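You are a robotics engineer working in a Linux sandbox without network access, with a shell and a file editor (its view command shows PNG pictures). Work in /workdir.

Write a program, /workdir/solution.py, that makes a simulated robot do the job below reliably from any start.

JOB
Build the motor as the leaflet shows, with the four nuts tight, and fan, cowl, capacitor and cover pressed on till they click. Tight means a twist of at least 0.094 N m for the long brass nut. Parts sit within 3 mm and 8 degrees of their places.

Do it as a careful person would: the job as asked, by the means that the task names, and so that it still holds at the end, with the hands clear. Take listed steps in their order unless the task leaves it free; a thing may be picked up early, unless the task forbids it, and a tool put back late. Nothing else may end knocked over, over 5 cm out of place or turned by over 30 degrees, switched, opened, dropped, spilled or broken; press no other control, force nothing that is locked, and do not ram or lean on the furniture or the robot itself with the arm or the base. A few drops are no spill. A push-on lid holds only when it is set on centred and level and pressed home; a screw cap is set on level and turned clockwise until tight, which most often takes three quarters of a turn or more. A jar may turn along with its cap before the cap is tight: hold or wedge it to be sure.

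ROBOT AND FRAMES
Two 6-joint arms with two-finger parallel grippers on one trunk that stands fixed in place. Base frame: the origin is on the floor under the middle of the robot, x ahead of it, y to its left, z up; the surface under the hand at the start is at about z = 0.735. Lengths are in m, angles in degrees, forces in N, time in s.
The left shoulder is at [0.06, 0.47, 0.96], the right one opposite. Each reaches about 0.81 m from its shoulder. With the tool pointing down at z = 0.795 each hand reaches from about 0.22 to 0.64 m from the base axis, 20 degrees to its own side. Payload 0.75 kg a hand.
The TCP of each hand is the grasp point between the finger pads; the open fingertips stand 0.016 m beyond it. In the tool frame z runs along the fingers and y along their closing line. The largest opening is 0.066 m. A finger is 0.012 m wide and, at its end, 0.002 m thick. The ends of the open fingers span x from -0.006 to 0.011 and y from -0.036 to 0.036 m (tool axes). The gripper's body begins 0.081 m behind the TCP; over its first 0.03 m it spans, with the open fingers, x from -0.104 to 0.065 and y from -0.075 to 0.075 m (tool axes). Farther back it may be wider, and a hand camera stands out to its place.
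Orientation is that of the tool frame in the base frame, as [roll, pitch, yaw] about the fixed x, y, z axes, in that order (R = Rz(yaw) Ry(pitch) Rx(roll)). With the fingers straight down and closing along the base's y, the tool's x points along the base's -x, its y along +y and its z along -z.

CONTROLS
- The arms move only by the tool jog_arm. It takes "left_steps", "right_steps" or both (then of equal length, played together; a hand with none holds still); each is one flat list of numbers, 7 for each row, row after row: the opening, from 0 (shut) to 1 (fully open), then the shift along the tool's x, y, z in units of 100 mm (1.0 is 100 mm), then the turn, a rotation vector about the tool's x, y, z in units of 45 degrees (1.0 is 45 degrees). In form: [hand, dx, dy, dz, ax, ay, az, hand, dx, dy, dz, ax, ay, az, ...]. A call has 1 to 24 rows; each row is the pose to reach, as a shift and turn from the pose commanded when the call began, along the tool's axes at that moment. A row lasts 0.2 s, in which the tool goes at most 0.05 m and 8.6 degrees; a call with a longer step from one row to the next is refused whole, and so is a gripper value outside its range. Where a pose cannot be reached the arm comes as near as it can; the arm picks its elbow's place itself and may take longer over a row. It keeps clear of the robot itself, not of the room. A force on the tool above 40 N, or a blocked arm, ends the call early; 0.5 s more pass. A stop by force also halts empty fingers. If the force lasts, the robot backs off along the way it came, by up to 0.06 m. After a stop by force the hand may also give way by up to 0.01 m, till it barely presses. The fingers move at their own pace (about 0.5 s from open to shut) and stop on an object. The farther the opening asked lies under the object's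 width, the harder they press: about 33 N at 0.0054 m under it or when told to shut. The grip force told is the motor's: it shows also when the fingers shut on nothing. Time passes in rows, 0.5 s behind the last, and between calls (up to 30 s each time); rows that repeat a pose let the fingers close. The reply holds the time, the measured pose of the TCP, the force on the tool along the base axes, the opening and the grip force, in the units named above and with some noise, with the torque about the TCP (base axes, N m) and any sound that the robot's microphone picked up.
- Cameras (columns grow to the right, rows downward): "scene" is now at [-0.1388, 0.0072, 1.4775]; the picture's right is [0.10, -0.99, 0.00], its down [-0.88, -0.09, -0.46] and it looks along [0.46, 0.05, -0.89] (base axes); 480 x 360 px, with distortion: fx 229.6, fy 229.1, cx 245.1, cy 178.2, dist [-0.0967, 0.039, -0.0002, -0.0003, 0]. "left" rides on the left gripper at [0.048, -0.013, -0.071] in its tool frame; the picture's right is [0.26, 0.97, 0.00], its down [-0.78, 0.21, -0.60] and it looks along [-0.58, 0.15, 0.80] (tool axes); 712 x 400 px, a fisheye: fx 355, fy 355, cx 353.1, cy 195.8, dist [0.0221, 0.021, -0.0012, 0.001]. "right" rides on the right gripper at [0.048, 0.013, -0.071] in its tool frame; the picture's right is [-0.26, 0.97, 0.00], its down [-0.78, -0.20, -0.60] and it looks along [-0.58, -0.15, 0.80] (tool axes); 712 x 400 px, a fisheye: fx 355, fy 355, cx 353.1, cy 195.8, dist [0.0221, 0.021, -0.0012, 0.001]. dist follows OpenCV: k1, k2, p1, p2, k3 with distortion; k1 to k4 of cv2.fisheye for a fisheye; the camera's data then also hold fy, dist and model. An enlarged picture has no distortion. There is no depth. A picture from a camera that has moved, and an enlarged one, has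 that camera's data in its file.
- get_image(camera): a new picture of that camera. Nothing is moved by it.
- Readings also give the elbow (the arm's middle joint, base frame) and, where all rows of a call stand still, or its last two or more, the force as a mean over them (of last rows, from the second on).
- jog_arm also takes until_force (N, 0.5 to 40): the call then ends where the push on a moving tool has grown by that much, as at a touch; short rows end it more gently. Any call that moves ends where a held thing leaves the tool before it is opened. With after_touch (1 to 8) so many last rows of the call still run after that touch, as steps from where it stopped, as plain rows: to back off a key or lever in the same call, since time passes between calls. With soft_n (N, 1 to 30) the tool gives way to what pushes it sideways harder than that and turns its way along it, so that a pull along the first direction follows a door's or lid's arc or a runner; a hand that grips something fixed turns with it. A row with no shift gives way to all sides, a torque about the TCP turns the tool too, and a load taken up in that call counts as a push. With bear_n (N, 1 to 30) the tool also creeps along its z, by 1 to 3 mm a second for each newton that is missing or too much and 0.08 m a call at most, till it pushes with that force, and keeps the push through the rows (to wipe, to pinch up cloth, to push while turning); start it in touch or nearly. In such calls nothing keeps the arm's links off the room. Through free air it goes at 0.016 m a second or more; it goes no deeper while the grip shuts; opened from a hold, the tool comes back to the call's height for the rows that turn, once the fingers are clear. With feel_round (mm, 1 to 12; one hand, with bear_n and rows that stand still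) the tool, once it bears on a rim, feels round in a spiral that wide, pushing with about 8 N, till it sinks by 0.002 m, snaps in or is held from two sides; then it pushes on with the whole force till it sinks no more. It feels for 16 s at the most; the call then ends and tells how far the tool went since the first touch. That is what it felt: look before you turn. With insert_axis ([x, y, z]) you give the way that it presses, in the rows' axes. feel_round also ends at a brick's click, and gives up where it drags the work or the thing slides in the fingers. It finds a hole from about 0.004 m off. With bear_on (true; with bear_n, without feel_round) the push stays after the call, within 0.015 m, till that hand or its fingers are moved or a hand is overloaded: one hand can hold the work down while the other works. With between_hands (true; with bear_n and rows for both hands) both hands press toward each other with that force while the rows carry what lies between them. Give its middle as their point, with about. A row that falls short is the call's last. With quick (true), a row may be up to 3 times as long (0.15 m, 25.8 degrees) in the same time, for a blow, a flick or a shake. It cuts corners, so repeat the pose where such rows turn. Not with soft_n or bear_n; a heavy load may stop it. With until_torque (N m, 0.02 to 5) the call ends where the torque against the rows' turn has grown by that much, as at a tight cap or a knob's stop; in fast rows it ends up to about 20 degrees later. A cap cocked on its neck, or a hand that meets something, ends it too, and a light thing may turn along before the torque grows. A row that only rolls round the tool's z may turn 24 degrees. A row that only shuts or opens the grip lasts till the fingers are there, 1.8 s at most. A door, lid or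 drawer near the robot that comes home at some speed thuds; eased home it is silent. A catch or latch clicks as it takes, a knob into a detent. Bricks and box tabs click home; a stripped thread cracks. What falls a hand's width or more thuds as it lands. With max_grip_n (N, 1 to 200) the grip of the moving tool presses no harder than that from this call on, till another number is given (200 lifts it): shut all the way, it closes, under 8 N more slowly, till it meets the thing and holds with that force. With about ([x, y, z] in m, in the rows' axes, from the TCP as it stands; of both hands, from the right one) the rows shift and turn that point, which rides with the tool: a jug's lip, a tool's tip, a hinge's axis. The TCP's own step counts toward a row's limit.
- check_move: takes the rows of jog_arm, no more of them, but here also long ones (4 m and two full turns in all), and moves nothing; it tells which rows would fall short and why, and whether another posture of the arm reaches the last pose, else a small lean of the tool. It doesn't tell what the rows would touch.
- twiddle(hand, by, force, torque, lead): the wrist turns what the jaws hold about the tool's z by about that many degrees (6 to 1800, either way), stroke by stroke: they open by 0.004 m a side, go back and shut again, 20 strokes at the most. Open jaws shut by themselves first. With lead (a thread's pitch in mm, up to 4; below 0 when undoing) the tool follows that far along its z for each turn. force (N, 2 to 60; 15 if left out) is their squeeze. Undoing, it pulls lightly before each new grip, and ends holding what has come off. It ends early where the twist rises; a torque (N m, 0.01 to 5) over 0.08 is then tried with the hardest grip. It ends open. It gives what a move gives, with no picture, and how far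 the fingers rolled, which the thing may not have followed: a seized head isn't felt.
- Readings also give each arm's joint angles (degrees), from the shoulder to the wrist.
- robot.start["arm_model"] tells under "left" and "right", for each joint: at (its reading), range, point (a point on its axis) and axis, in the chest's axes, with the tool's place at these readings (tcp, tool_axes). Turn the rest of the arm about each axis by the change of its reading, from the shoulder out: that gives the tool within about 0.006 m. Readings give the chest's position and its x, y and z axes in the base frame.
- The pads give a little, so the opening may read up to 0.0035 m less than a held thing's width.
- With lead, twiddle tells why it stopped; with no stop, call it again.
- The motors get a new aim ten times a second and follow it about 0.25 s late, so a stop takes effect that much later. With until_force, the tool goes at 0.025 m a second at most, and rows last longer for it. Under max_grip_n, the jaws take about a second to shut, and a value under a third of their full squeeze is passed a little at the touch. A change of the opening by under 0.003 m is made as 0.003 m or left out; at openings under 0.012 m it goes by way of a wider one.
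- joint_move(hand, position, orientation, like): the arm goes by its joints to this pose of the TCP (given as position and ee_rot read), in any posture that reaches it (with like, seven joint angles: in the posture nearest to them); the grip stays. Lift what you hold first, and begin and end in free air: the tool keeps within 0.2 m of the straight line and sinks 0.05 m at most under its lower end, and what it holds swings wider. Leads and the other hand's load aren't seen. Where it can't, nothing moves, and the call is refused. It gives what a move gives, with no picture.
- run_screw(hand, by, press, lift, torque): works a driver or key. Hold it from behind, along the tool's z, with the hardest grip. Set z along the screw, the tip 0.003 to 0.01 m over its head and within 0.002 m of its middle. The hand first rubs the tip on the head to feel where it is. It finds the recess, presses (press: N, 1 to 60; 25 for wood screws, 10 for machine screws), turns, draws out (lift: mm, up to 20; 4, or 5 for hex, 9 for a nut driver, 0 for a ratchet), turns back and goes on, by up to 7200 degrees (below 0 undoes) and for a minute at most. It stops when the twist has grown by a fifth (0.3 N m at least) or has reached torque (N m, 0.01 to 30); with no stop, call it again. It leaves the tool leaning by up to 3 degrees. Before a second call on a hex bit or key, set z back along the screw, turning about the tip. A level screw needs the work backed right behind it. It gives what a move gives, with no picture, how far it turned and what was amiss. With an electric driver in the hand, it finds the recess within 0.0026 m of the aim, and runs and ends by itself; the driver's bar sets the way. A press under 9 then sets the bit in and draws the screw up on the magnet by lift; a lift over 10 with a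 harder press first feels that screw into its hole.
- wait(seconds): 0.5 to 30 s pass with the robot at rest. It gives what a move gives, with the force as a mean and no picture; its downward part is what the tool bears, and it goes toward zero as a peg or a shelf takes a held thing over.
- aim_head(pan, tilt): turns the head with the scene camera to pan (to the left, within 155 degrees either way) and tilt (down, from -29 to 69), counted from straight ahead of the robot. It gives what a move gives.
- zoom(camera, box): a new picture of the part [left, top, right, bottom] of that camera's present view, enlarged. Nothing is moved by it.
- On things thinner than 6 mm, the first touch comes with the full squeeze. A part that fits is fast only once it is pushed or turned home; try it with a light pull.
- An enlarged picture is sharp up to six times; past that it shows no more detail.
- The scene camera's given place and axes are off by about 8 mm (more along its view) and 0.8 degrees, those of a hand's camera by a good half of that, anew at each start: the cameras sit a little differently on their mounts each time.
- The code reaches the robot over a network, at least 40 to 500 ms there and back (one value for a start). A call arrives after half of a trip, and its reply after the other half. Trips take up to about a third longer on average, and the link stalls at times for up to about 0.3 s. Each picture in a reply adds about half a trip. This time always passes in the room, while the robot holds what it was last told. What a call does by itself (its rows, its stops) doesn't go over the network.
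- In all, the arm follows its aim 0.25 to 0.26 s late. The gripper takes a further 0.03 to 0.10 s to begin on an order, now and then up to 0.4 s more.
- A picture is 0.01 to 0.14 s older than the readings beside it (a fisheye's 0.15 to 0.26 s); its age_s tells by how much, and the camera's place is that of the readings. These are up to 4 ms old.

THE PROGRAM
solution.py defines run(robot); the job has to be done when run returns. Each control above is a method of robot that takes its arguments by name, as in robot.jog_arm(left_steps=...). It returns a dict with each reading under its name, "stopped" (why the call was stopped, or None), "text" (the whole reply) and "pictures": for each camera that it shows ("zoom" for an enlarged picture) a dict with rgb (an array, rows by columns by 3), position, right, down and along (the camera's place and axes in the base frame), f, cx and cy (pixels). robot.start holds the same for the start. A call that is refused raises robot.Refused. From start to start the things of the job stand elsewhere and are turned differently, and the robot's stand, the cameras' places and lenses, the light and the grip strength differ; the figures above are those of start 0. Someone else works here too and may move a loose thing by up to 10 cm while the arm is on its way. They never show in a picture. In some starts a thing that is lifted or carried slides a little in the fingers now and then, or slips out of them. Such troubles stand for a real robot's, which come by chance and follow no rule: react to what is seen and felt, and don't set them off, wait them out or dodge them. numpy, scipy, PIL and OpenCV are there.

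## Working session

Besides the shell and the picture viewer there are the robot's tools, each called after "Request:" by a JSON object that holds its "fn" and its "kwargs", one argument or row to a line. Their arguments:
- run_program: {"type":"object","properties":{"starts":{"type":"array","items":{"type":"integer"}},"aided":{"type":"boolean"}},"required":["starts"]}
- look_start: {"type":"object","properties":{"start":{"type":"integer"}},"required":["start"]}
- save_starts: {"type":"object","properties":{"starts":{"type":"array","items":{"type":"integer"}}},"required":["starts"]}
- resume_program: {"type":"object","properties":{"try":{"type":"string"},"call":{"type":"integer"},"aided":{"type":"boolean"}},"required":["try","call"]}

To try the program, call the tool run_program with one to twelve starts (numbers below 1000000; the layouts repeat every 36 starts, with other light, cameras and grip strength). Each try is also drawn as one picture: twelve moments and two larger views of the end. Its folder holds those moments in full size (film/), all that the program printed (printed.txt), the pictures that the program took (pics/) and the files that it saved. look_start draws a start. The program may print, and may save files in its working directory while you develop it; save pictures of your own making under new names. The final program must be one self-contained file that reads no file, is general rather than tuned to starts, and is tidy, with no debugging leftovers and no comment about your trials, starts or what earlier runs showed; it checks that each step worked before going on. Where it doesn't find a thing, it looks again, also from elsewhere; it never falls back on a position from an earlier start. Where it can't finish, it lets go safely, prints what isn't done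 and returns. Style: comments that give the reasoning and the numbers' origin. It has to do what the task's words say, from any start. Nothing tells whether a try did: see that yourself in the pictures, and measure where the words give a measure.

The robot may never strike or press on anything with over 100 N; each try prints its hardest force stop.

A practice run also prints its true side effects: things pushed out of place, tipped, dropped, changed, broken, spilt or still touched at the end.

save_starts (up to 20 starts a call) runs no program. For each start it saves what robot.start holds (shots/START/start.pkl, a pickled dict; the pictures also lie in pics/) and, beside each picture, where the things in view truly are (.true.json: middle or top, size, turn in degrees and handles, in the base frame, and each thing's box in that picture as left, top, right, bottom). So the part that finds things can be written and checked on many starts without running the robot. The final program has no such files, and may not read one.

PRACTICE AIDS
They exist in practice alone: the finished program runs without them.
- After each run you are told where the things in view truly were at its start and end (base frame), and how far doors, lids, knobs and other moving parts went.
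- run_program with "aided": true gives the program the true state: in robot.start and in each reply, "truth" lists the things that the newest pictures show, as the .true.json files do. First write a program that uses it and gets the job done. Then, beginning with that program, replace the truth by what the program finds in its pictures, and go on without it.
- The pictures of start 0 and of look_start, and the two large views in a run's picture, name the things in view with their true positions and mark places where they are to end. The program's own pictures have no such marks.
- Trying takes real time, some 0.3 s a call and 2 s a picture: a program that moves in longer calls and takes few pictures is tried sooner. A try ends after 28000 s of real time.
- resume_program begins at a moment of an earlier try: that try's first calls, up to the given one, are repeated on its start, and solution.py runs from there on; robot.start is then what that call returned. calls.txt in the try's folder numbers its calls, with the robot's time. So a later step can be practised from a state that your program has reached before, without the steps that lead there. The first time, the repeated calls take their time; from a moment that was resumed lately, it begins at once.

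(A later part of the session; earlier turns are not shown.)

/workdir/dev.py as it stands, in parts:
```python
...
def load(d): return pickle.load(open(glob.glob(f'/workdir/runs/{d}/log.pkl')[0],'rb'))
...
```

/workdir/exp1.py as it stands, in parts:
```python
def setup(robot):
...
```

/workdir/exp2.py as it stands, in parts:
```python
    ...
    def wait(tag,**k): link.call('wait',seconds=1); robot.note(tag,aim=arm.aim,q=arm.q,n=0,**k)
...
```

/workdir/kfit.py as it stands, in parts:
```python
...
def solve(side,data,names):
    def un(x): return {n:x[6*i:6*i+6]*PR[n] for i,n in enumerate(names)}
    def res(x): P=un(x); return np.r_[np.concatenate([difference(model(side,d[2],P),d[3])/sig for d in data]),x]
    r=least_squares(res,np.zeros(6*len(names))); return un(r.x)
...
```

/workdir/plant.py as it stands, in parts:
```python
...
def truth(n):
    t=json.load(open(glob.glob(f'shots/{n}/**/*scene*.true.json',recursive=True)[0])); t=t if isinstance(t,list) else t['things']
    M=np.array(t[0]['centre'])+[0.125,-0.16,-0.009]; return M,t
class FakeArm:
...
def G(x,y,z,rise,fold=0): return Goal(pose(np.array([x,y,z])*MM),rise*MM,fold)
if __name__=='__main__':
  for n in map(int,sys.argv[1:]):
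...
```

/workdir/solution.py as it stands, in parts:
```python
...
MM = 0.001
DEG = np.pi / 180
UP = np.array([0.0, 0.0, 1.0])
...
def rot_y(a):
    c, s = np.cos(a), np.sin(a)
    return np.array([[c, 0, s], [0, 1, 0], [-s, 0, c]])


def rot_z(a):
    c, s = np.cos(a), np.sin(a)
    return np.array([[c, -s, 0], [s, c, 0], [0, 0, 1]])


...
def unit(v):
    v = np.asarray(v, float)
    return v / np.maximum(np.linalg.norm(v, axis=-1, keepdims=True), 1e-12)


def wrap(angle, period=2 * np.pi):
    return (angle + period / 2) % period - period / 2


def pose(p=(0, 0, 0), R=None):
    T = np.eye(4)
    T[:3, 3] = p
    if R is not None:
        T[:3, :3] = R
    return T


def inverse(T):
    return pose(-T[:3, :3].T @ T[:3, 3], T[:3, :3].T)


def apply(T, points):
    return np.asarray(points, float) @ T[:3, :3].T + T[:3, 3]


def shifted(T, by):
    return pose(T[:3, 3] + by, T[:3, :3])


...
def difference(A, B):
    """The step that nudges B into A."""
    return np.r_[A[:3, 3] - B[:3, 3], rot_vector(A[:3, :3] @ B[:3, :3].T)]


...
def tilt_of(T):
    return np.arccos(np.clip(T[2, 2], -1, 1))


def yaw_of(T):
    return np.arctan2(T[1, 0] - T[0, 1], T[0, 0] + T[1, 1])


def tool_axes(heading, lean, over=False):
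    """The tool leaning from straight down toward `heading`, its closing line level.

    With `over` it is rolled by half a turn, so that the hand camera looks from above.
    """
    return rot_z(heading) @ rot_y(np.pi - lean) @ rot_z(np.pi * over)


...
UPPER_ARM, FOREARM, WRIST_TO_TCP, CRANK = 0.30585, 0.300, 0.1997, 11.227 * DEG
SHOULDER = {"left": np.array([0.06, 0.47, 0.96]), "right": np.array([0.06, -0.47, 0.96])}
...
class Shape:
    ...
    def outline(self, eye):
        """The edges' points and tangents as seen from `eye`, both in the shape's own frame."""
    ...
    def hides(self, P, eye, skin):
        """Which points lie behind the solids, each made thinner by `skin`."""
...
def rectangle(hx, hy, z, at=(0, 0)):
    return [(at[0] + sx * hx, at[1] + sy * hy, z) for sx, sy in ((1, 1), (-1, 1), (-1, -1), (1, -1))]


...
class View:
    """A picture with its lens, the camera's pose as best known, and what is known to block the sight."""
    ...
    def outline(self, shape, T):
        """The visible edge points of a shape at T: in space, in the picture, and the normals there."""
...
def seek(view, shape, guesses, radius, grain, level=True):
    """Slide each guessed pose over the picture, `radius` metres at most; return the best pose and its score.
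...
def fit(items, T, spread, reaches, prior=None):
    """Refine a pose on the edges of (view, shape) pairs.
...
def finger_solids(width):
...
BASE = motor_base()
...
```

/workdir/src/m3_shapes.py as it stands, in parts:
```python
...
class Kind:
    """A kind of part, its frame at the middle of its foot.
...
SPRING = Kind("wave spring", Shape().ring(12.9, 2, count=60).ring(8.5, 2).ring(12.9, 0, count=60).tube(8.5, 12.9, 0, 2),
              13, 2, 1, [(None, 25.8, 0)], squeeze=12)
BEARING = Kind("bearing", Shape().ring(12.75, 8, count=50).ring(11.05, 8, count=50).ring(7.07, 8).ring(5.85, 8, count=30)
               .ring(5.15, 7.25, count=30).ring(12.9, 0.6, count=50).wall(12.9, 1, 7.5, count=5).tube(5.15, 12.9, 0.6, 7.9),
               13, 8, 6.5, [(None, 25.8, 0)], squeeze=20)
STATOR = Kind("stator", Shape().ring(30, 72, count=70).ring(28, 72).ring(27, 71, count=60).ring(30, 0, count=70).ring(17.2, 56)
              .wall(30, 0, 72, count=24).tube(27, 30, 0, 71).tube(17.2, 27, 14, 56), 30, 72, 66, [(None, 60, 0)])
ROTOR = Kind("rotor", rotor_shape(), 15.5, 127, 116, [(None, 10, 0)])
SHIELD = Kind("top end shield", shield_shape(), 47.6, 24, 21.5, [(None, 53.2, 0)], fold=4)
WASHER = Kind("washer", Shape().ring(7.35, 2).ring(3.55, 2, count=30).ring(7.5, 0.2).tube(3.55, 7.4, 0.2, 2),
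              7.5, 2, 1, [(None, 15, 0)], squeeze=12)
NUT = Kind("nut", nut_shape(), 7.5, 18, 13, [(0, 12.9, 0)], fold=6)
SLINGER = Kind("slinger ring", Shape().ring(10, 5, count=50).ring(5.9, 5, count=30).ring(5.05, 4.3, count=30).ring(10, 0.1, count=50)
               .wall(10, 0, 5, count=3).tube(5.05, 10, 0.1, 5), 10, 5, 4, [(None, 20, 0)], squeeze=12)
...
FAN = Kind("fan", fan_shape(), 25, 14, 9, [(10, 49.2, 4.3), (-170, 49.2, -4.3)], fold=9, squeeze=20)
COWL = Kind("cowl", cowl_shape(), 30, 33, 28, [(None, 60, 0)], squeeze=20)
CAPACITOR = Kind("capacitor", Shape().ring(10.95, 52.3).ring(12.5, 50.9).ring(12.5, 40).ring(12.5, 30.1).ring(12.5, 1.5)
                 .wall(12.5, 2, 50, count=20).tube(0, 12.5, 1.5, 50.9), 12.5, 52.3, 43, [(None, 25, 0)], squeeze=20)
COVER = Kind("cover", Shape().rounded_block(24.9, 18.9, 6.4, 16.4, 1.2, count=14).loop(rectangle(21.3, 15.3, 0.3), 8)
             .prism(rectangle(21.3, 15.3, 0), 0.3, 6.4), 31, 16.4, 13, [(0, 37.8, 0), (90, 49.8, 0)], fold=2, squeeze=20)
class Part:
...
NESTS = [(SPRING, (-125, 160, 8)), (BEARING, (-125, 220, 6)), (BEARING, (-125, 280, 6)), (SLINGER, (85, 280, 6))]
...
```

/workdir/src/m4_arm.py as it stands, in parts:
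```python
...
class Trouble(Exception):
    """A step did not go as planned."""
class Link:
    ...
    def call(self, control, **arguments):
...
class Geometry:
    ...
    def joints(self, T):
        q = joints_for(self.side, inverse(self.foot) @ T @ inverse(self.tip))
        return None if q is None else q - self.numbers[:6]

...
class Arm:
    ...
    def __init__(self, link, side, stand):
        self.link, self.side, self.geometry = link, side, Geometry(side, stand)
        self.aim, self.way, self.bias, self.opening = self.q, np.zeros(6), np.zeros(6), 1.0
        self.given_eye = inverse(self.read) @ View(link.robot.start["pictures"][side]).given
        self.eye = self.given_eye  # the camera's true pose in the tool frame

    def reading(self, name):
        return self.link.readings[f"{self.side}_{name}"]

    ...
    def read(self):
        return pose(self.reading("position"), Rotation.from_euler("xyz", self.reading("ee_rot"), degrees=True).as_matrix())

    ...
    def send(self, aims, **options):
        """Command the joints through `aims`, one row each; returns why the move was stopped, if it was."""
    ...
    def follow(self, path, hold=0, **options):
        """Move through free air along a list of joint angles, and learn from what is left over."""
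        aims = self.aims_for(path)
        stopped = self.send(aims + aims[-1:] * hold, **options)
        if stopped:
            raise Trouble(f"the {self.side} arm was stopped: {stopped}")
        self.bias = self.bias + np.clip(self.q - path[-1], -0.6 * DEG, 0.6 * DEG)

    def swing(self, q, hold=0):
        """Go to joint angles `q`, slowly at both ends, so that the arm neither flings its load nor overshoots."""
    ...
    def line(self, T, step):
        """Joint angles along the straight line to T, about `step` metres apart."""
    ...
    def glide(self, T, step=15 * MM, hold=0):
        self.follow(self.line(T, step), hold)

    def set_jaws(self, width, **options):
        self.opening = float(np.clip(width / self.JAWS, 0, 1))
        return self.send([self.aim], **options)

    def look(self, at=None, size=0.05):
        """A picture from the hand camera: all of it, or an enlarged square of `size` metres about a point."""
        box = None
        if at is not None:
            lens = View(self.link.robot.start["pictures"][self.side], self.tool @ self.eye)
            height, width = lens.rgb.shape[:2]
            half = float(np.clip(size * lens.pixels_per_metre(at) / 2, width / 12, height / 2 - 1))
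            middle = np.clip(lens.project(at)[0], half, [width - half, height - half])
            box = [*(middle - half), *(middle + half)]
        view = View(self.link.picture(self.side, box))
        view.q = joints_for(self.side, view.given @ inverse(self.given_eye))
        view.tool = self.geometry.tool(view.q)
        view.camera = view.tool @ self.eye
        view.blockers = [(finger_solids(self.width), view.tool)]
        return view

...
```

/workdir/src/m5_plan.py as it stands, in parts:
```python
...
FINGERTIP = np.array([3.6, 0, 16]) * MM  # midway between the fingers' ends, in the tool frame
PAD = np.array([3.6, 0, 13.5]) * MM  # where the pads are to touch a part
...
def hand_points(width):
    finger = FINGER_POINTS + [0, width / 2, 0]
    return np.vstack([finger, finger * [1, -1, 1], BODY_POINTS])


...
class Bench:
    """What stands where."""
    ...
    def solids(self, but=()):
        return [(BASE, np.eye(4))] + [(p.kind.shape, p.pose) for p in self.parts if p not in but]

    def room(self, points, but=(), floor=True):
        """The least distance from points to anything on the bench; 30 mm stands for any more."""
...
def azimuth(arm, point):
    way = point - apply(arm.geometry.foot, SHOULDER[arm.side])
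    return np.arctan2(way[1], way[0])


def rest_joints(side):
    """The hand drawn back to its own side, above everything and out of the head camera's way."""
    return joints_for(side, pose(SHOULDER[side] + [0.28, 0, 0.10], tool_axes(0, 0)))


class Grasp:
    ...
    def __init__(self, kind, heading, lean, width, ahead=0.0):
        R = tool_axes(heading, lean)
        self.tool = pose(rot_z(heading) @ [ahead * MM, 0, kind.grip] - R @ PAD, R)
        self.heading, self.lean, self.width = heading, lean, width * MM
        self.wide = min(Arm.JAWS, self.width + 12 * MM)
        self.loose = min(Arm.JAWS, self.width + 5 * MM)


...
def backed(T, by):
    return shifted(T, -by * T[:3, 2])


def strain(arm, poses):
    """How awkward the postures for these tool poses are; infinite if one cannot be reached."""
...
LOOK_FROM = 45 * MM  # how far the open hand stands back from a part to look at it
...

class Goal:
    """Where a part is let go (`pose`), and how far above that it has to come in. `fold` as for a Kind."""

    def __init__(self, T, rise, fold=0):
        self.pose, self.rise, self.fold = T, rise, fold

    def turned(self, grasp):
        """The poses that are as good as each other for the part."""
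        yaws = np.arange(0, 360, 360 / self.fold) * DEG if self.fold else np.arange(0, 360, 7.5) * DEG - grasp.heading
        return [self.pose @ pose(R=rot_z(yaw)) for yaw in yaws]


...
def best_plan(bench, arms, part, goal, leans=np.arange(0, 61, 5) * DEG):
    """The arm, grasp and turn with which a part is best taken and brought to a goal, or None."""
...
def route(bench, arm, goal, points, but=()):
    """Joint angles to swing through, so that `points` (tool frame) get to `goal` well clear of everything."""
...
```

View /workdir/tmp/m.png

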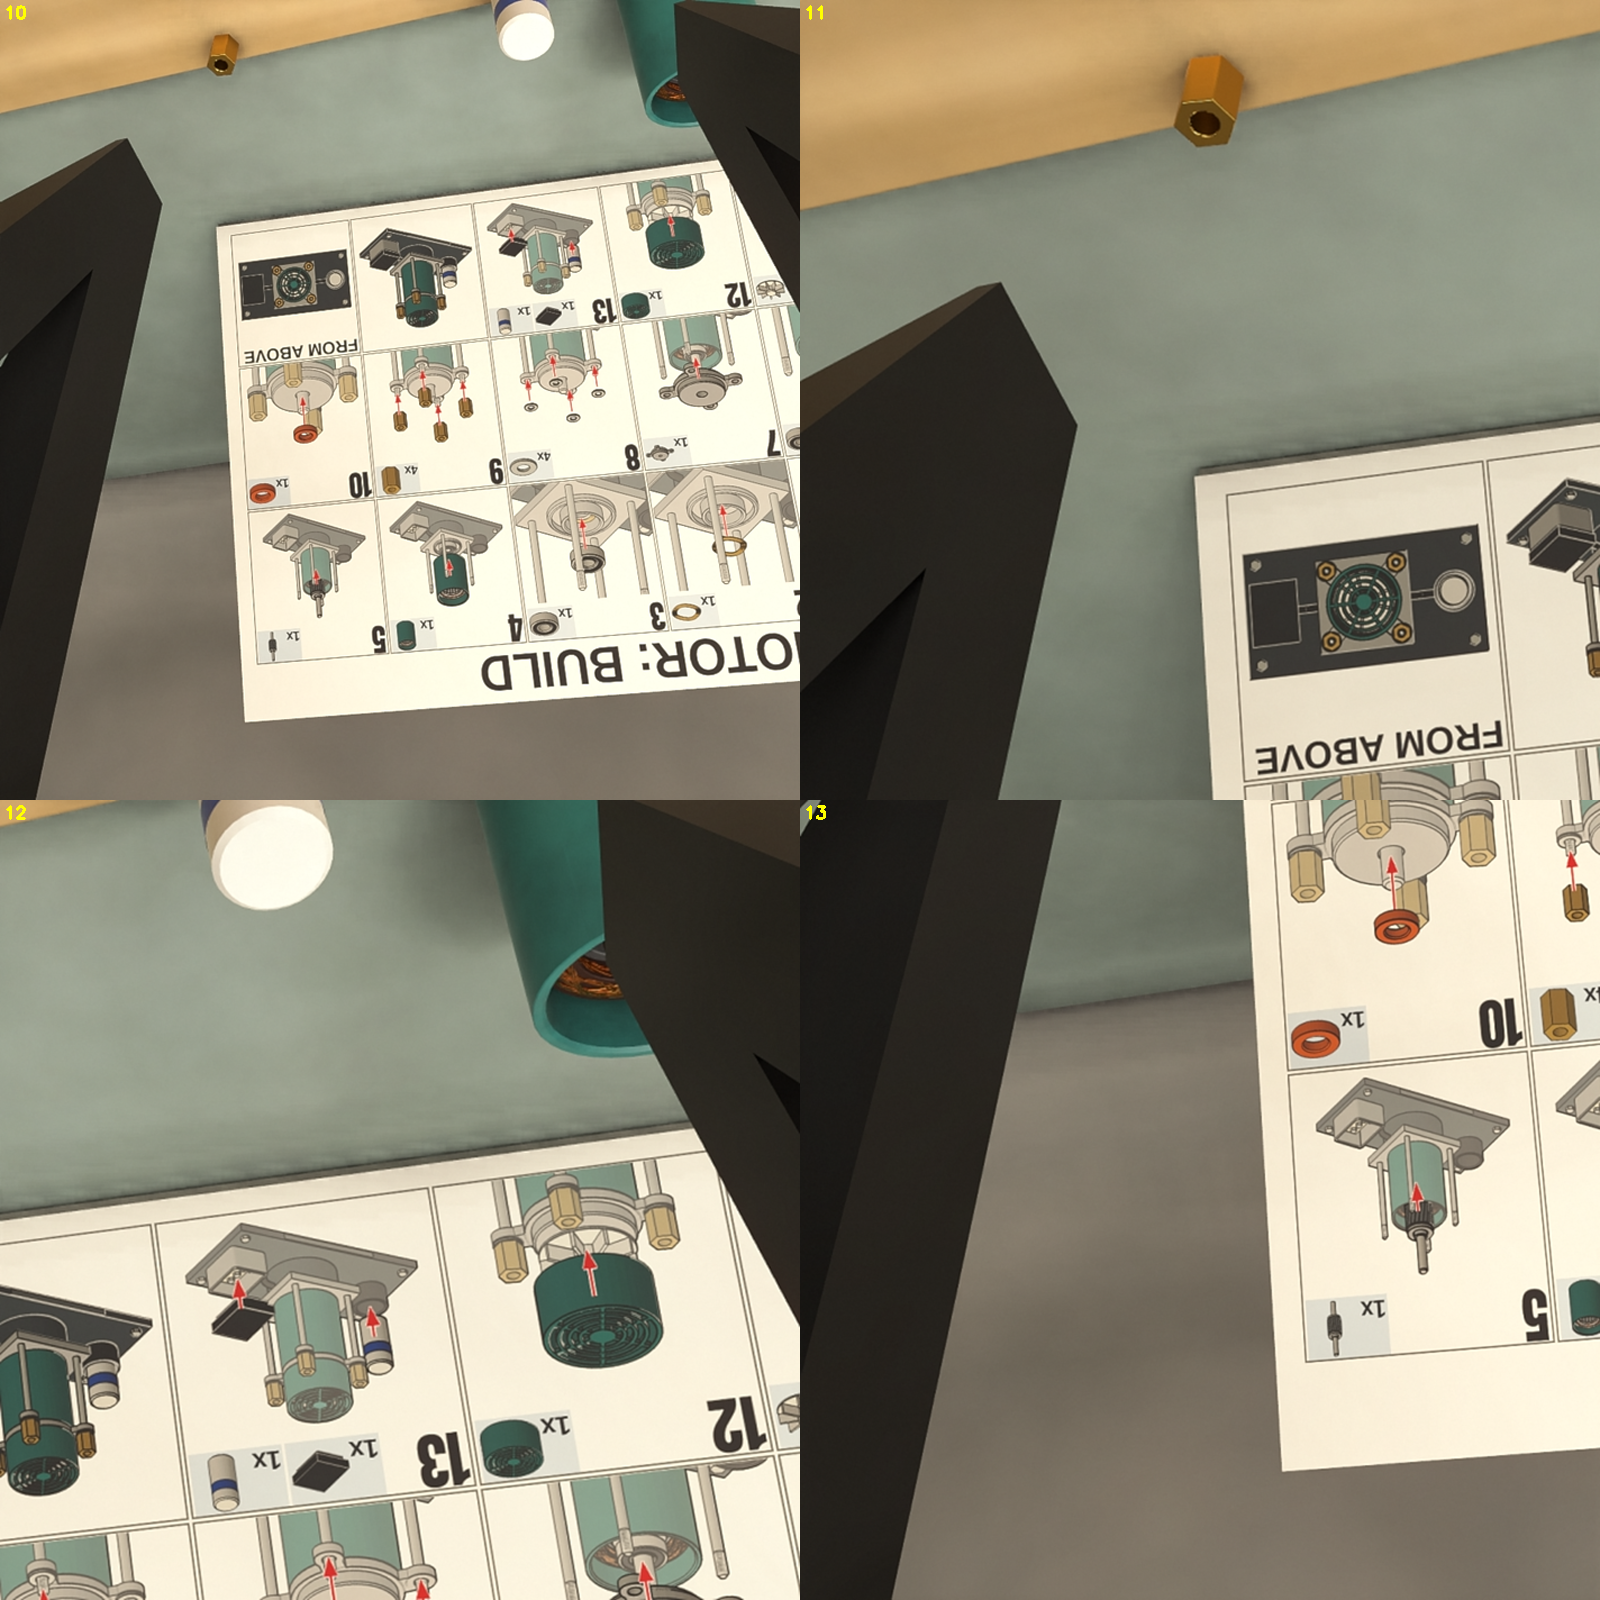

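```bash
cd /workdir && python3 - <<'E'
import re
p='src/m4_arm.py'; t=open(p).read()
t=t.replace('''        self.given_eye = inverse(self.read) @ View(link.robot.start["pictures"][side]).given
        self.eye = self.given_eye  # the camera's true pose in the tool frame
''','''        self.lens = View(link.robot.start["pictures"][side])
        self.given_eye = inverse(self.read) @ self.lens.given
        self.eye = self.given_eye  # the camera's true pose in the tool frame
        self.load, self.held = None, None  # the part in the fingers, and its pose in the tool frame
''')
t=t.replace('''            lens = View(self.link.robot.start["pictures"][self.side], self.tool @ self.eye)
            height, width = lens.rgb.shape[:2]
''','''            lens, (height, width) = self.lens, self.lens.rgb.shape[:2]
            lens.camera = self.tool @ self.eye
''')
t=t.replace('''    def set_jaws(self, width, **options):''','''    def joint_step(self, by):
        """The change of the joint angles that shifts the tool by `by` without turning it."""
        q = self.q
        tool = self.geometry.tool(q)
        J = np.column_stack([difference(self.geometry.tool(q + d), tool) / 1e-5 for d in 1e-5 * np.eye(6)])
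        step = np.linalg.solve(J, np.r_[by, 0, 0, 0])
        return step + np.linalg.solve(J, difference(shifted(tool, by), self.geometry.tool(q + step)))

    def nudge(self, by, pace=3 * MM):
        """Shift the command by `by`, leaving the joints' leads as they are."""
        rows = 1 + int(np.linalg.norm(by) / pace)
        step = self.joint_step(by)
        stopped = self.send([self.aim + step * (k + 1) / rows for k in range(rows)] + [self.aim + step])
        if stopped:
            raise Trouble(f"the {self.side} arm was stopped: {stopped}")

    def close_in(self, T, point, way=UP, within=0.6 * MM):
        """Bring `point` (tool frame) to where it is with the tool at T, coming from the direction `way`.

        A joint that turns back first crosses its dead band, so fine corrections fail from rest. Here the hand
        comes on a slant that keeps every joint, the waist too, going one way, and is corrected as it goes.
        """
        target = apply(T, point)
        aside = np.cross(UP, unit((target - apply(self.geometry.foot, SHOULDER[self.side])) * [1, 1, 0]))
        slant = way + 0.2 * aside * (1 if (apply(self.tool, point) - target) @ aside > 0 else -1)
        for attempt in range(3):
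            self.follow(self.line(shifted(T, 24 * MM * slant), 15 * MM))
            self.follow(self.line(shifted(T, 16 * MM * slant), 3 * MM), hold=1)
            misses = []  # DEV
            for left in np.array([11, 7, 4, 2, 0]) * MM:
                self.nudge(target + left * slant - apply(self.tool, point))
                miss = apply(self.tool, point) - target - left * slant
                misses.append([miss @ aside, miss @ np.cross(aside, way), miss @ way])  # DEV
            self.link.robot.note("close_in", misses=np.array(misses), q=self.q, side=self.side)  # DEV
            if np.linalg.norm(np.cross(miss, way)) < within * (1 + attempt / 2):
                break

    def set_jaws(self, width, **options):''')
open(p,'w').write(t)

p='src/m5_plan.py'; t=open(p).read()
t=t.replace('''        self.tool = pose(rot_z(heading) @ [ahead * MM, 0, kind.grip] - R @ PAD, R)
''','''        # A leaning finger touches with its lower corner, so that little of it reaches below the grip.
        self.pad = PAD + [2.2 * MM * min(1, lean / (25 * DEG)), 0, 0]
        self.tool = pose(rot_z(heading) @ [ahead * MM, 0, kind.grip] - R @ self.pad, R)
''')
t=t.replace('''class Goal:
    """Where a part is let go (`pose`), and how far above that it has to come in. `fold` as for a Kind."""

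    def __init__(self, T, rise, fold=0):
        self.pose, self.rise, self.fold = T, rise, fold
''','''class Goal:
    """A place for a part, with the heights (mm) of its foot: clear of everything, first able to touch, where it is
    let go, and home. `fold` is the symmetry of the fit, as for a Kind."""

    def __init__(self, at, clear, entry, release, home, fold=0):
        self.pose, self.rise, self.fold = pose(np.array([*at, release]) * MM), (clear - release) * MM, fold
        self.entry, self.home = entry * MM, home * MM
''')
t+='''

# ---------------------------------------------------------------- places to look from

def arm_points(arm, q=None):
    """A thinned-out cloud of an arm's hand and forearm."""
    q = arm.q if q is None else q
    tool = arm.geometry.tool(q)
    wrist = apply(tool, [0, 0, -WRIST_TO_TCP])
    back = -rot_z(q[0]) @ rot_y(q[1] + q[2]) @ UP * FOREARM
    return np.vstack([apply(tool, hand_points(arm.JAWS)[::12]), wrist + np.linspace(0, 1, 12)[:, None] * back])


def apart(A, B):
    return np.sqrt(((A[:, None] - B) ** 2).sum(-1).min())


def viewpoint(bench, arm, part, blockers=(), keep_off=None, beside=None):
    """Joint angles from which the hand camera sees a part well, or None.

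    `keep_off`: points to stay away from. `beside`: another eye, from whose line of sight this one is to differ.
    """
    middle, options, hand = part.middle, [], hand_points(arm.JAWS)[::2]
    toward, size = azimuth(arm, middle), np.hypot(part.kind.radius, part.kind.height / 2)
    blockers = [(shape, inverse(T)) for shape, T in [*bench.solids([part]), *blockers]]
    for turn, steep, far in itertools.product(np.arange(-75, 76, 15) * DEG, np.arange(20, 71, 10) * DEG, (0.15, 0.19, 0.24)):
        sight = rot_z(toward + turn) @ [np.sin(steep), 0, -np.cos(steep)]
        eye = middle - sight * (far + size)
        postures = []
        for off_axis in np.array([18, 30, 42]) * DEG:  # the camera sees between the fingers from 5 to 60 degrees
            R = tool_axes(toward + turn, steep - off_axis)
            T = pose(eye - R @ arm.eye[:3, 3], R)
            postures.append((strain(arm, [T]), off_axis, T))
        cost, _, T = min(postures, key=lambda posture: posture[:2])
        if cost < np.inf:
            cost = 0.4 * cost + 8 * far + np.abs(arm.geometry.joints(T) - arm.q).max() / 4
            if beside is not None:
                cost += 4 * (sight @ unit(middle - beside)) ** 2
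            options.append((cost, T, eye))
    best = (np.inf, None)
    for cost, T, eye in sorted(options, key=lambda option: option[0]):
        if cost >= best[0]:
            break
        local = apply(inverse(part.pose), eye)
        P = part.kind.shape.outline(local)[0]
        P = apply(part.pose, P[~part.kind.shape.hides(P, local, 0.1 * MM)])
        hidden = np.any([shape.hides(apply(back, P), apply(back, eye), -0.5 * MM) for shape, back in blockers], axis=0)
        cost += 6 * hidden.mean()
        if cost < best[0] and bench.room(apply(T, hand)) > 20 * MM:
            q = arm.geometry.joints(T)
            if keep_off is None or apart(arm_points(arm, q), keep_off) > 55 * MM:
                best = (cost, q)
    return best[1]
'''
open(p,'w').write(t)
E
cat > src/m7_handle.py <<'E'
# ---------------------------------------------------------------- handling parts

FINE = np.array([2, 1.5, 1, 0.7, 0.5, 0.4]) * MM  # how far edges are sought, round by round


def spread(across, up, tilt, turn):
    return np.array([across * MM, across * MM, up * MM, tilt * DEG, tilt * DEG, turn * DEG])


def upright(T):
    return pose(T[:3, 3], rot_z(yaw_of(T)))


class Fitter:
    """Both arms at the bench."""

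    def __init__(self, link, arms, bench):
        self.link, self.arms, self.bench = link, arms, bench

    def other(self, arm):
        return self.arms[1] if arm is self.arms[0] else self.arms[0]

    def move(self, arm, q):
        points, but = hand_points(arm.width), []
        if arm.load:
            points, but = np.vstack([points, apply(arm.held, arm.load.kind.hull)]), [arm.load]
        vias = route(self.bench, arm, q, points, but)
        for via in vias:
            arm.swing(via, hold=2 * (via is vias[-1]))

    def park(self, arm):
        if np.abs(arm.q - rest_joints(arm.side)).max() > 5 * DEG:
            self.move(arm, rest_joints(arm.side))

    def view(self, arm, part, margin=12 * MM):
        """An enlarged picture of a part, with all that may hide it."""
        view = arm.look(part.middle, 2 * (np.hypot(part.kind.radius, part.kind.height / 2) + margin))
        other = self.other(arm)
        view.blockers += self.bench.solids([part]) + [(finger_solids(other.width), other.tool)]
        self.link.robot.note("view", camera=view.camera, tool=view.tool, width=arm.width, kind=part.kind.name, T=part.pose)  # DEV
        return view

    def align(self, view, part):
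        """Correct a view's camera by what it shows of the motor base."""
        blockers = view.blockers
        view.blockers = [b for b in blockers if b[0] is not BASE] + [(part.kind.shape, part.pose)]
        X, agree = fit([(view, BASE)], np.eye(4), spread(0.7, 0.7, 0.15, 0.15), FINE[1:])
        view.blockers = blockers
        print("    align %.2f" % agree, (apply(X, part.middle) - part.middle) / MM)  # DEV
        if agree > 0.5:
            view.camera = inverse(X) @ view.camera

    def measure(self, part, views, doubt):
        """Refine a part's pose on views; returns the share of its edges that are seen where they should be."""
        before = part.pose
        part.pose, agree = fit([(view, part.kind.shape) for view in views], part.pose, doubt, FINE)
        print("   measure %.2f" % agree, d6(difference(part.pose, before)), "at", part.pose[:3, 3] / MM, "tilt %.1f" % (tilt_of(part.pose) / DEG))  # DEV
        self.link.robot.note("measure", cameras=[v.camera for v in views], kind=part.kind.name, T=part.pose, agree=agree)  # DEV
        return agree

    def locate(self, arm, part):
        view = self.view(arm, part, 25 * MM)
        turns = np.linspace(-0.5, 0.5, 12, endpoint=False) * 2 * np.pi / part.kind.fold if part.kind.fold else [0]
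        part.pose, score = seek(view, part.kind.shape, [part.pose @ pose(R=rot_z(a)) for a in turns], 12 * MM, 0.6 * MM)
        return self.measure(part, [view], spread(3, 0.3, 0.3, 10 if part.kind.fold else 0.01))

    def take(self, part, plan):
        arm, grasp = plan.arm, plan.grasp
        self.park(self.other(arm))
        arm.set_jaws(arm.JAWS)
        self.move(arm, arm.geometry.joints(backed(part.pose @ grasp.tool, LOOK_FROM)))
        before = part.pose
        self.locate(arm, part)
        part.pose = part.pose @ pose(R=rot_z(yaw_of(before) - yaw_of(part.pose) + wrap(yaw_of(part.pose) - yaw_of(before), 2 * np.pi / (part.kind.fold or 1e6))))
        T = part.pose @ grasp.tool
        arm.set_jaws(grasp.wide)
        arm.close_in(backed(T, 8 * MM), grasp.pad, -T[:3, 2], 1 * MM)
        for left in (4 * MM, 1.5 * MM, 0):
            arm.nudge(apply(backed(T, left), grasp.pad) - apply(arm.tool, grasp.pad))
        print("   at grasp", d6(difference(inverse(T) @ arm.tool, np.eye(4))))  # DEV
        arm.set_jaws(0, max_grip_n=part.kind.squeeze)
        self.link.call("wait", seconds=0.5)
        print("   width %.1f force %.1f" % (arm.width / MM, arm.reading("finger_force")))  # DEV
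        if abs(arm.width - grasp.width) > 4 * MM:
            raise Trouble(f"the fingers missed the {part.kind.name}")
        held = inverse(arm.tool) @ part.pose
        arm.load, arm.held = part, shifted(held, [0, -apply(held, [0, 0, part.kind.grip])[1], 0])
        arm.glide(shifted(arm.tool, 20 * MM * UP), 6 * MM)

    def watch(self, arm):
        """Bring the free hand's camera to where it sees the other hand's load from another side."""
        other, part = self.other(arm), arm.load or self.last
        q = viewpoint(self.bench, other, part, [(finger_solids(arm.width), arm.tool)], arm_points(arm), (arm.tool @ arm.eye)[:3, 3])
        if q is not None:
            self.move(other, q)
        return [arm] if q is None else [arm, other]

    def sight_load(self, arm, eyes, doubt):
        part = arm.load
        part.pose = arm.tool @ arm.held
        views = [self.view(eye, part) for eye in eyes]
        for view in views:
            self.align(view, part)
        agree = self.measure(part, views, doubt)
        arm.held = inverse(arm.tool) @ part.pose
        return agree

    def bring(self, plan, goal):
        """Carry the load to just above its place; returns the arms that have it in view."""
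        arm, part = plan.arm, plan.arm.load

        def tool_at(z):
            return pose([*plan.target[:2, 3], z], plan.target[:3, :3]) @ inverse(arm.held)

        self.move(arm, arm.geometry.joints(tool_at(goal.pose[2, 3] + goal.rise)))
        z = goal.pose[2, 3] + goal.rise
        while z > goal.entry + 45 * MM:
            z -= 20 * MM
            arm.nudge(apply(tool_at(z), arm.held[:3, 3]) - apply(arm.tool, arm.held[:3, 3]), 8 * MM)
        arm.nudge(apply(tool_at(goal.entry + 22 * MM), arm.held[:3, 3]) - apply(arm.tool, arm.held[:3, 3]), 8 * MM)
        part.pose = arm.tool @ arm.held
        eyes = self.watch(arm)
        self.sight_load(arm, eyes, spread(1.5, 1.5, 2, 2 if part.kind.fold else 0.01))
        arm.close_in(tool_at(goal.entry + 2 * MM), arm.held[:3, 3])
        self.sight_load(arm, eyes, spread(1, 1, 1, 1 if part.kind.fold else 0.01))
        return eyes

    def lower(self, arm, z, limit=6):
        """Lower the load until its foot is at height z or the hand bears `limit` newtons; returns the height reached."""
        foot = arm.held[:3, 3]
        free = arm.reading("contact_force")[2]
        for _ in range(40):
            left = apply(arm.tool, foot)[2] - z
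            if left < 0.3 * MM or arm.reading("contact_force")[2] - free > limit:
                break
            arm.nudge(-min(left, 2 * MM) * UP)
            print("    low", apply(arm.tool, foot) / MM, arm.reading("contact_force"), self.link.readings.get("sound", ""))  # DEV
        return apply(arm.tool, foot)[2]

    def let_go(self, arm, grasp, rise):
        self.last, arm.load = arm.load, None
        arm.set_jaws(grasp.loose)
        self.link.call("wait", seconds=0.5)
        arm.glide(shifted(arm.tool, rise * UP), 8 * MM)
E
cat > devlog.py <<'E'
import pickle, time, traceback, os, base64, zlib
np.set_printoptions(precision=2, suppress=True, linewidth=200)
def d6(d): return f"{d[:3]*1000} {np.degrees(d[3:])}"
class Log:
    def __init__(s, robot): s.r=robot; s.log=[('start',{},robot.start)]; s.start=robot.start; s.Refused=robot.Refused; s.notes=[]; s.truth={}
    def __getattr__(s, n):
        def f(**k):
            rep=getattr(s.r,n)(**k); keep=dict(rep)
            if rep.get('pictures'): keep['pictures']={c:{a:b for a,b in p.items() if a!='rgb'} for c,p in rep['pictures'].items()}
            s.log.append((n,k,keep)); return rep
        return f
    def note(s, tag, **k): s.notes.append((len(s.log)-1,tag,k))
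    def save(s): pickle.dump((s.log,s.notes),open('log.pkl','wb'))
def _globals_by_id(): return {id(v):k for k,v in globals().items() if isinstance(v,(Kind,Shape,Goal,type)) or callable(v)}
def freeze(obj):
    import io; names=_globals_by_id()
    class P(pickle.Pickler):
        def persistent_id(s,o):
            if isinstance(o,Log): return ('robot',)
            if isinstance(o,(Kind,Shape)) and id(o) in names: return ('g',names[id(o)])
            if isinstance(o,type) and o.__module__==Kind.__module__: return ('g',o.__name__)
            if isinstance(o,np.ndarray) and o.ndim==3 and o.size>50000: return ('z',o.shape,str(o.dtype))
            if isinstance(o,dict) and 'truth' in o: return ('d',pickle.dumps({k:v for k,v in o.items() if k not in('truth','pictures')}))
        def reducer_override(s,o):
            if type(o).__module__==Kind.__module__ and not isinstance(o,type): return (object.__new__,(type(o),),o.__dict__)
            return NotImplemented
    b=io.BytesIO(); P(b,2).dump(obj); return base64.b64encode(zlib.compress(b.getvalue())).decode()
def thaw(text,robot):
    import io
    class U(pickle.Unpickler):
        def persistent_load(s,p): return robot if p[0]=='robot' else globals()[p[1]] if p[0]=='g' else np.zeros(p[1],p[2]) if p[0]=='z' else pickle.loads(p[1])
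    return U(io.BytesIO(zlib.decompress(base64.b64decode(text)))).load()
def checkpoint(robot,name,obj):
    robot.wait(seconds=0.5); robot.note('checkpoint',name=name,state=freeze(obj)); robot.save()
def run(robot):
    t0=time.time(); c0=time.process_time(); robot=Log(robot)
    try: main(robot)
    except Exception: print(traceback.format_exc()[-1500:])
    robot.save(); print('calls',len(robot.log),'real %.0f cpu %.0f'%(time.time()-t0,time.process_time()-c0))
E
cat > build.py <<'E'
"""python3 build.py [exp.py ...] [RUN:checkpoint]: concatenates src modules (+ dev logging, an experiment, a saved state) into solution.py"""
import glob,sys,pickle,re
t='\n\n\n'.join(open(f).read().strip('\n') for f in sorted(glob.glob('/workdir/src/m[0-9]_*.py')))+'\n'
if len(sys.argv)>1:
    t+='\n\n'+open('/workdir/devlog.py').read()+'\nSTATE=None\n'
    for f in sys.argv[1:]:
        if ':' in f:
            run,name=f.split(':'); d=glob.glob(f'/workdir/runs/{run}*')[-1]; log,notes=pickle.load(open(d+'/log.pkl','rb'))
            i,_,k=[n for n in notes if n[1]=='checkpoint' and n[2]['name']==name][-1]
            L=[l for l in open(d+'/calls.txt') if re.match(r'\s*\d',l)]; off=len(L)-(len(log)-1)
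            print(d.split('/')[-1],'log index',i,'time',log[i][2]['time_s'],'->',L[i+off-1][:100].strip())
            t+=f"\nSTATE={k['state']!r}\n"
        elif '=' in f: t+='\n'+f+'\n'
        else: t+='\n\n'+open(f).read()
open('/workdir/solution.py','w').write(t); compile(t,'s','exec'); print(len(t.split('\n')),'lines')
E
cat > exp4.py <<'E'
KN={'wave spring':SPRING,'small ball bearing':BEARING,'small stator':STATOR,'small rotor':ROTOR,'top end shield':SHIELD,'tie rod washer':WASHER,'slinger ring':SLINGER,'long brass nut':NUT,'cooling fan':FAN,'fan cowl':COWL,'white capacitor':CAPACITOR}
def begin(robot):
    if STATE: return thaw(STATE,robot)
    link,A,M=setup(robot); b=Bench(pose(-M))
    for x in robot.start['truth']:
        if x['name'] in KN: k=KN[x['name']]; b.parts.append(Part(k,pose(np.array(x['centre'])-M-k.middle,rot_z(x['yaw']*DEG))))
    for k,p in NESTS:
        c=[q for q in b.parts if q.kind is k and np.linalg.norm(q.pose[:2,3]/MM-p[:2])<5]
        if c: c[0].pose=pose(np.array(p)*MM)
        else: b.parts.append(Part(k,pose(np.array(p)*MM)))
    if abs(M[0]-.392)<.01:
        for k,p,y in ((COWL,(50.8,-160.8,0),0),(CAPACITOR,(-80.9,-102.3,0),0),(COVER,(-70,-183.1,0),114)):
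            if not any(q.kind is k for q in b.parts): b.parts.append(Part(k,pose(np.array(p)*MM,rot_z(y*DEG))))
    f=Fitter(link,list(A.values()),b); f.step=0; checkpoint(robot,'cal',f); return f
STEPS=[(SPRING,Goal((0,0),147,53,55.5,41.8)),(BEARING,Goal((0,0),147,51.2,50,43.8)),(STATOR,Goal((0,0),147,46.75,41.7,41.65)),(ROTOR,Goal((0,0),147,59,17,17)),
       (BEARING,Goal((0,0),170,144,125,102.5)),(SHIELD,Goal((0,0),165,135,104,103.6,4))]
STEPS+=[(WASHER,Goal((x,y),158,131.9,126.5,119.65)) for x,y,_ in rectangle(28,28,0)]
UNTIL=4
def main(robot):
    f=begin(robot)
    while f.step<UNTIL:
        kind,goal=STEPS[f.step]
        part=min((p for p in f.bench.parts if p.kind is kind and not p.fitted),key=lambda p:abs(p.pose[1,3]))
        plan=best_plan(f.bench,f.arms,part,goal); arm=plan.arm; T=plan.target@plan.grasp.tool
        print(f.step,kind.name,arm.side,'lean %.0f heading %.0f cost %.1f t %.0f'%(plan.grasp.lean/DEG,np.degrees(np.arctan2(-T[0,1],T[1,1])),plan.cost,f.link.readings['time_s']))
        f.take(part,plan); eyes=f.bring(plan,goal); checkpoint(robot,f'over{f.step}',(f,plan,eyes))
        f.lower(arm,goal.pose[2,3]); f.sight_load(arm,eyes,spread(1,1,2,1))
        f.let_go(arm,plan.grasp,min(goal.rise,max(20*MM,150*MM-apply(arm.tool,FINGERTIP)[2])))
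        part.pose=pose([*goal.pose[:2,3],goal.home],plan.target[:3,:3]); part.fitted=True
        f.park(arm); o=f.other(arm); q=viewpoint(f.bench,o,part)
        if q is not None: f.move(o,q); v=f.view(o,part); f.align(v,part); f.measure(part,[v],spread(.5,2,2,1))
        f.step+=1; checkpoint(robot,f'done{f.step}',f)
E
sed -i 's/^def shot.*$//' exp1.py; sed -n '1,12p' exp1.py > setup0.py; tail -3 setup0.py
python3 - <<'E'
exec(open('/workdir/plant.py').read().split("if __name__")[0])
import time
src=open('exp4.py').read(); exec(src[src.index('STEPS='):src.index('UNTIL')])
for n in (0,4):
    M,t=truth(n); b=Bench(pose(-M)); A=[FakeArm(s,pose(-M)) for s in SHOULDER]
    for a in A: a.JAWS=.066; a.eye=pose([.048,.013*(1 if a.side=='right' else -1),-.071])
    for x in t:
        if x['name'] in KN: k=KN[x['name']]; b.parts.append(Part(k,pose(np.array(x['centre'])-M-k.middle,rot_z(x['yaw']*DEG))))
    for k,g in STEPS[:7]:
        t0=time.time(); p=[p for p in b.parts if p.kind is k and not p.fitted][0]; pl=best_plan(b,A,p,g)
        if not pl: print(k.name,'NONE'); continue
        T=pl.target@pl.grasp.tool; a=pl.arm; t1=time.time()
        v1=route(b,a,a.geometry.joints(backed(p.pose@pl.grasp.tool,LOOK_FROM)),hand_points(.066))
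        a.q=a.geometry.joints(shifted(p.pose@pl.grasp.tool,.02*UP)); v2=route(b,a,a.geometry.joints(shifted(T,g.rise*UP)),np.vstack([hand_points(pl.grasp.width),apply(inverse(pl.grasp.tool),k.hull)]),[p]); t2=time.time()
        p.pose=shifted(pl.target,(g.entry+.01-g.pose[2,3])*UP); T=p.pose@pl.grasp.tool; a.q=a.geometry.joints(T); o=A[1-A.index(a)]
        q=viewpoint(b,o,p,[(finger_solids(pl.grasp.width),T)],arm_points(a),(T@a.eye)[:3,3]); t3=time.time()
        print(k.name,a.side,'%.0f/%.0f cost %.1f'%(pl.grasp.lean/DEG,np.degrees(np.arctan2(-T[0,1],T[1,1])),pl.cost),len(v1),len(v2),None if q is None else (np.degrees(q).round(),((o.geometry.tool(q)@o.eye)[:3,3]/MM).round()),np.diff([t0,t1,t2,t3]))
        p.pose=pose([*g.pose[:2,3],g.home]); p.fitted=True; a.q=rest_joints(a.side)
E
```

```text
        print(s,'rms',d6(np.sqrt(np.mean([difference(g.tool(a),b)**2 for a,b in g.fixes],0))))
    return link,A,M

wave spring left 35/-135 cost 7.1 2 3 (array([ 48.,  20.,  99.,  10.,  45., -31.]), array([ -66., -209.,  191.])) [2.   0.23 0.52]
bearing left 35/-135 cost 6.6 2 3 (array([ 75.,  30.,  83., -18.,  60.,  70.]), array([-214.,  -47.,  192.])) [1.53 0.38 0.57]
stator left 0/-83 cost 0.1 1 3 (array([ 30.,  45.,  56.,  29.,  79., -93.]), array([ 124., -239.,  191.])) [0.47 0.16 0.37]
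rotor left 5/-53 cost 0.0 1 2 (array([ 30.,  43.,  41.,  30.,  94., -85.]), array([ 122., -235.,  285.])) [0.46 0.1  0.27]
bearing left 0/-52 cost 0.3 1 2 (array([ 82.,  36.,  61., -28.,  81.,  88.]), array([-238.,   11.,  245.])) [0.41 0.17 0.44]
top end shield left 10/-15 cost 0.9 1 3 (array([ 29.,  43.,  47.,  28.,  89., -88.]), array([ 125., -241.,  256.])) [1.98 0.36 0.16]
washer right 30/60 cost 1.9 1 3 (array([-20.,  41.,  56., -27.,  89., 104.]), array([153., 224., 228.])) [2.05 0.33 0.61]
wave spring left 35/-45 cost 4.9 1 3 (array([ 29.,  49.,  41.,  17.,  80., -62.]), array([  -2., -194.,  227.])) [0.65 0.36 0.25]
bearing left 35/-45 cost 4.9 1 3 (array([ 29.,  49.,  41.,  17.,  80., -61.]), array([  -2., -194.,  228.])) [0.55 0.4  0.23]
stator left 50/0 cost 5.2 1 3 (array([ 29.,  33.,  80.,  26.,  49., -60.]), array([ -60., -214.,  174.])) [0.19 0.21 0.22]
rotor left 40/-45 cost 2.2 1 2 (array([ 30.,  34.,  73.,  24.,  55., -55.]), array([ -55., -195.,  206.])) [0.24 0.13 0.13]
bearing left 35/-45 cost 2.3 1 2 (array([ 26.,  43.,  47.,  39.,  72., -70.]), array([  -2., -176.,  260.])) [0.42 0.3  0.18]
top end shield left 35/-45 cost 3.6 1 2 (array([ 35.,  21.,  87.,  16.,  47., -33.]), array([-115., -193.,  239.])) [0.2  0.26 0.15]
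washer right 40/45 cost 4.2 1 3 (array([-23.,  45.,  48., -39.,  70.,  71.]), array([ 16., 199., 242.])) [0.85 0.34 0.2 ]
```

```bash
cd /workdir && python3 build.py setup0.py exp4.py
```

```text
1401 lines
```

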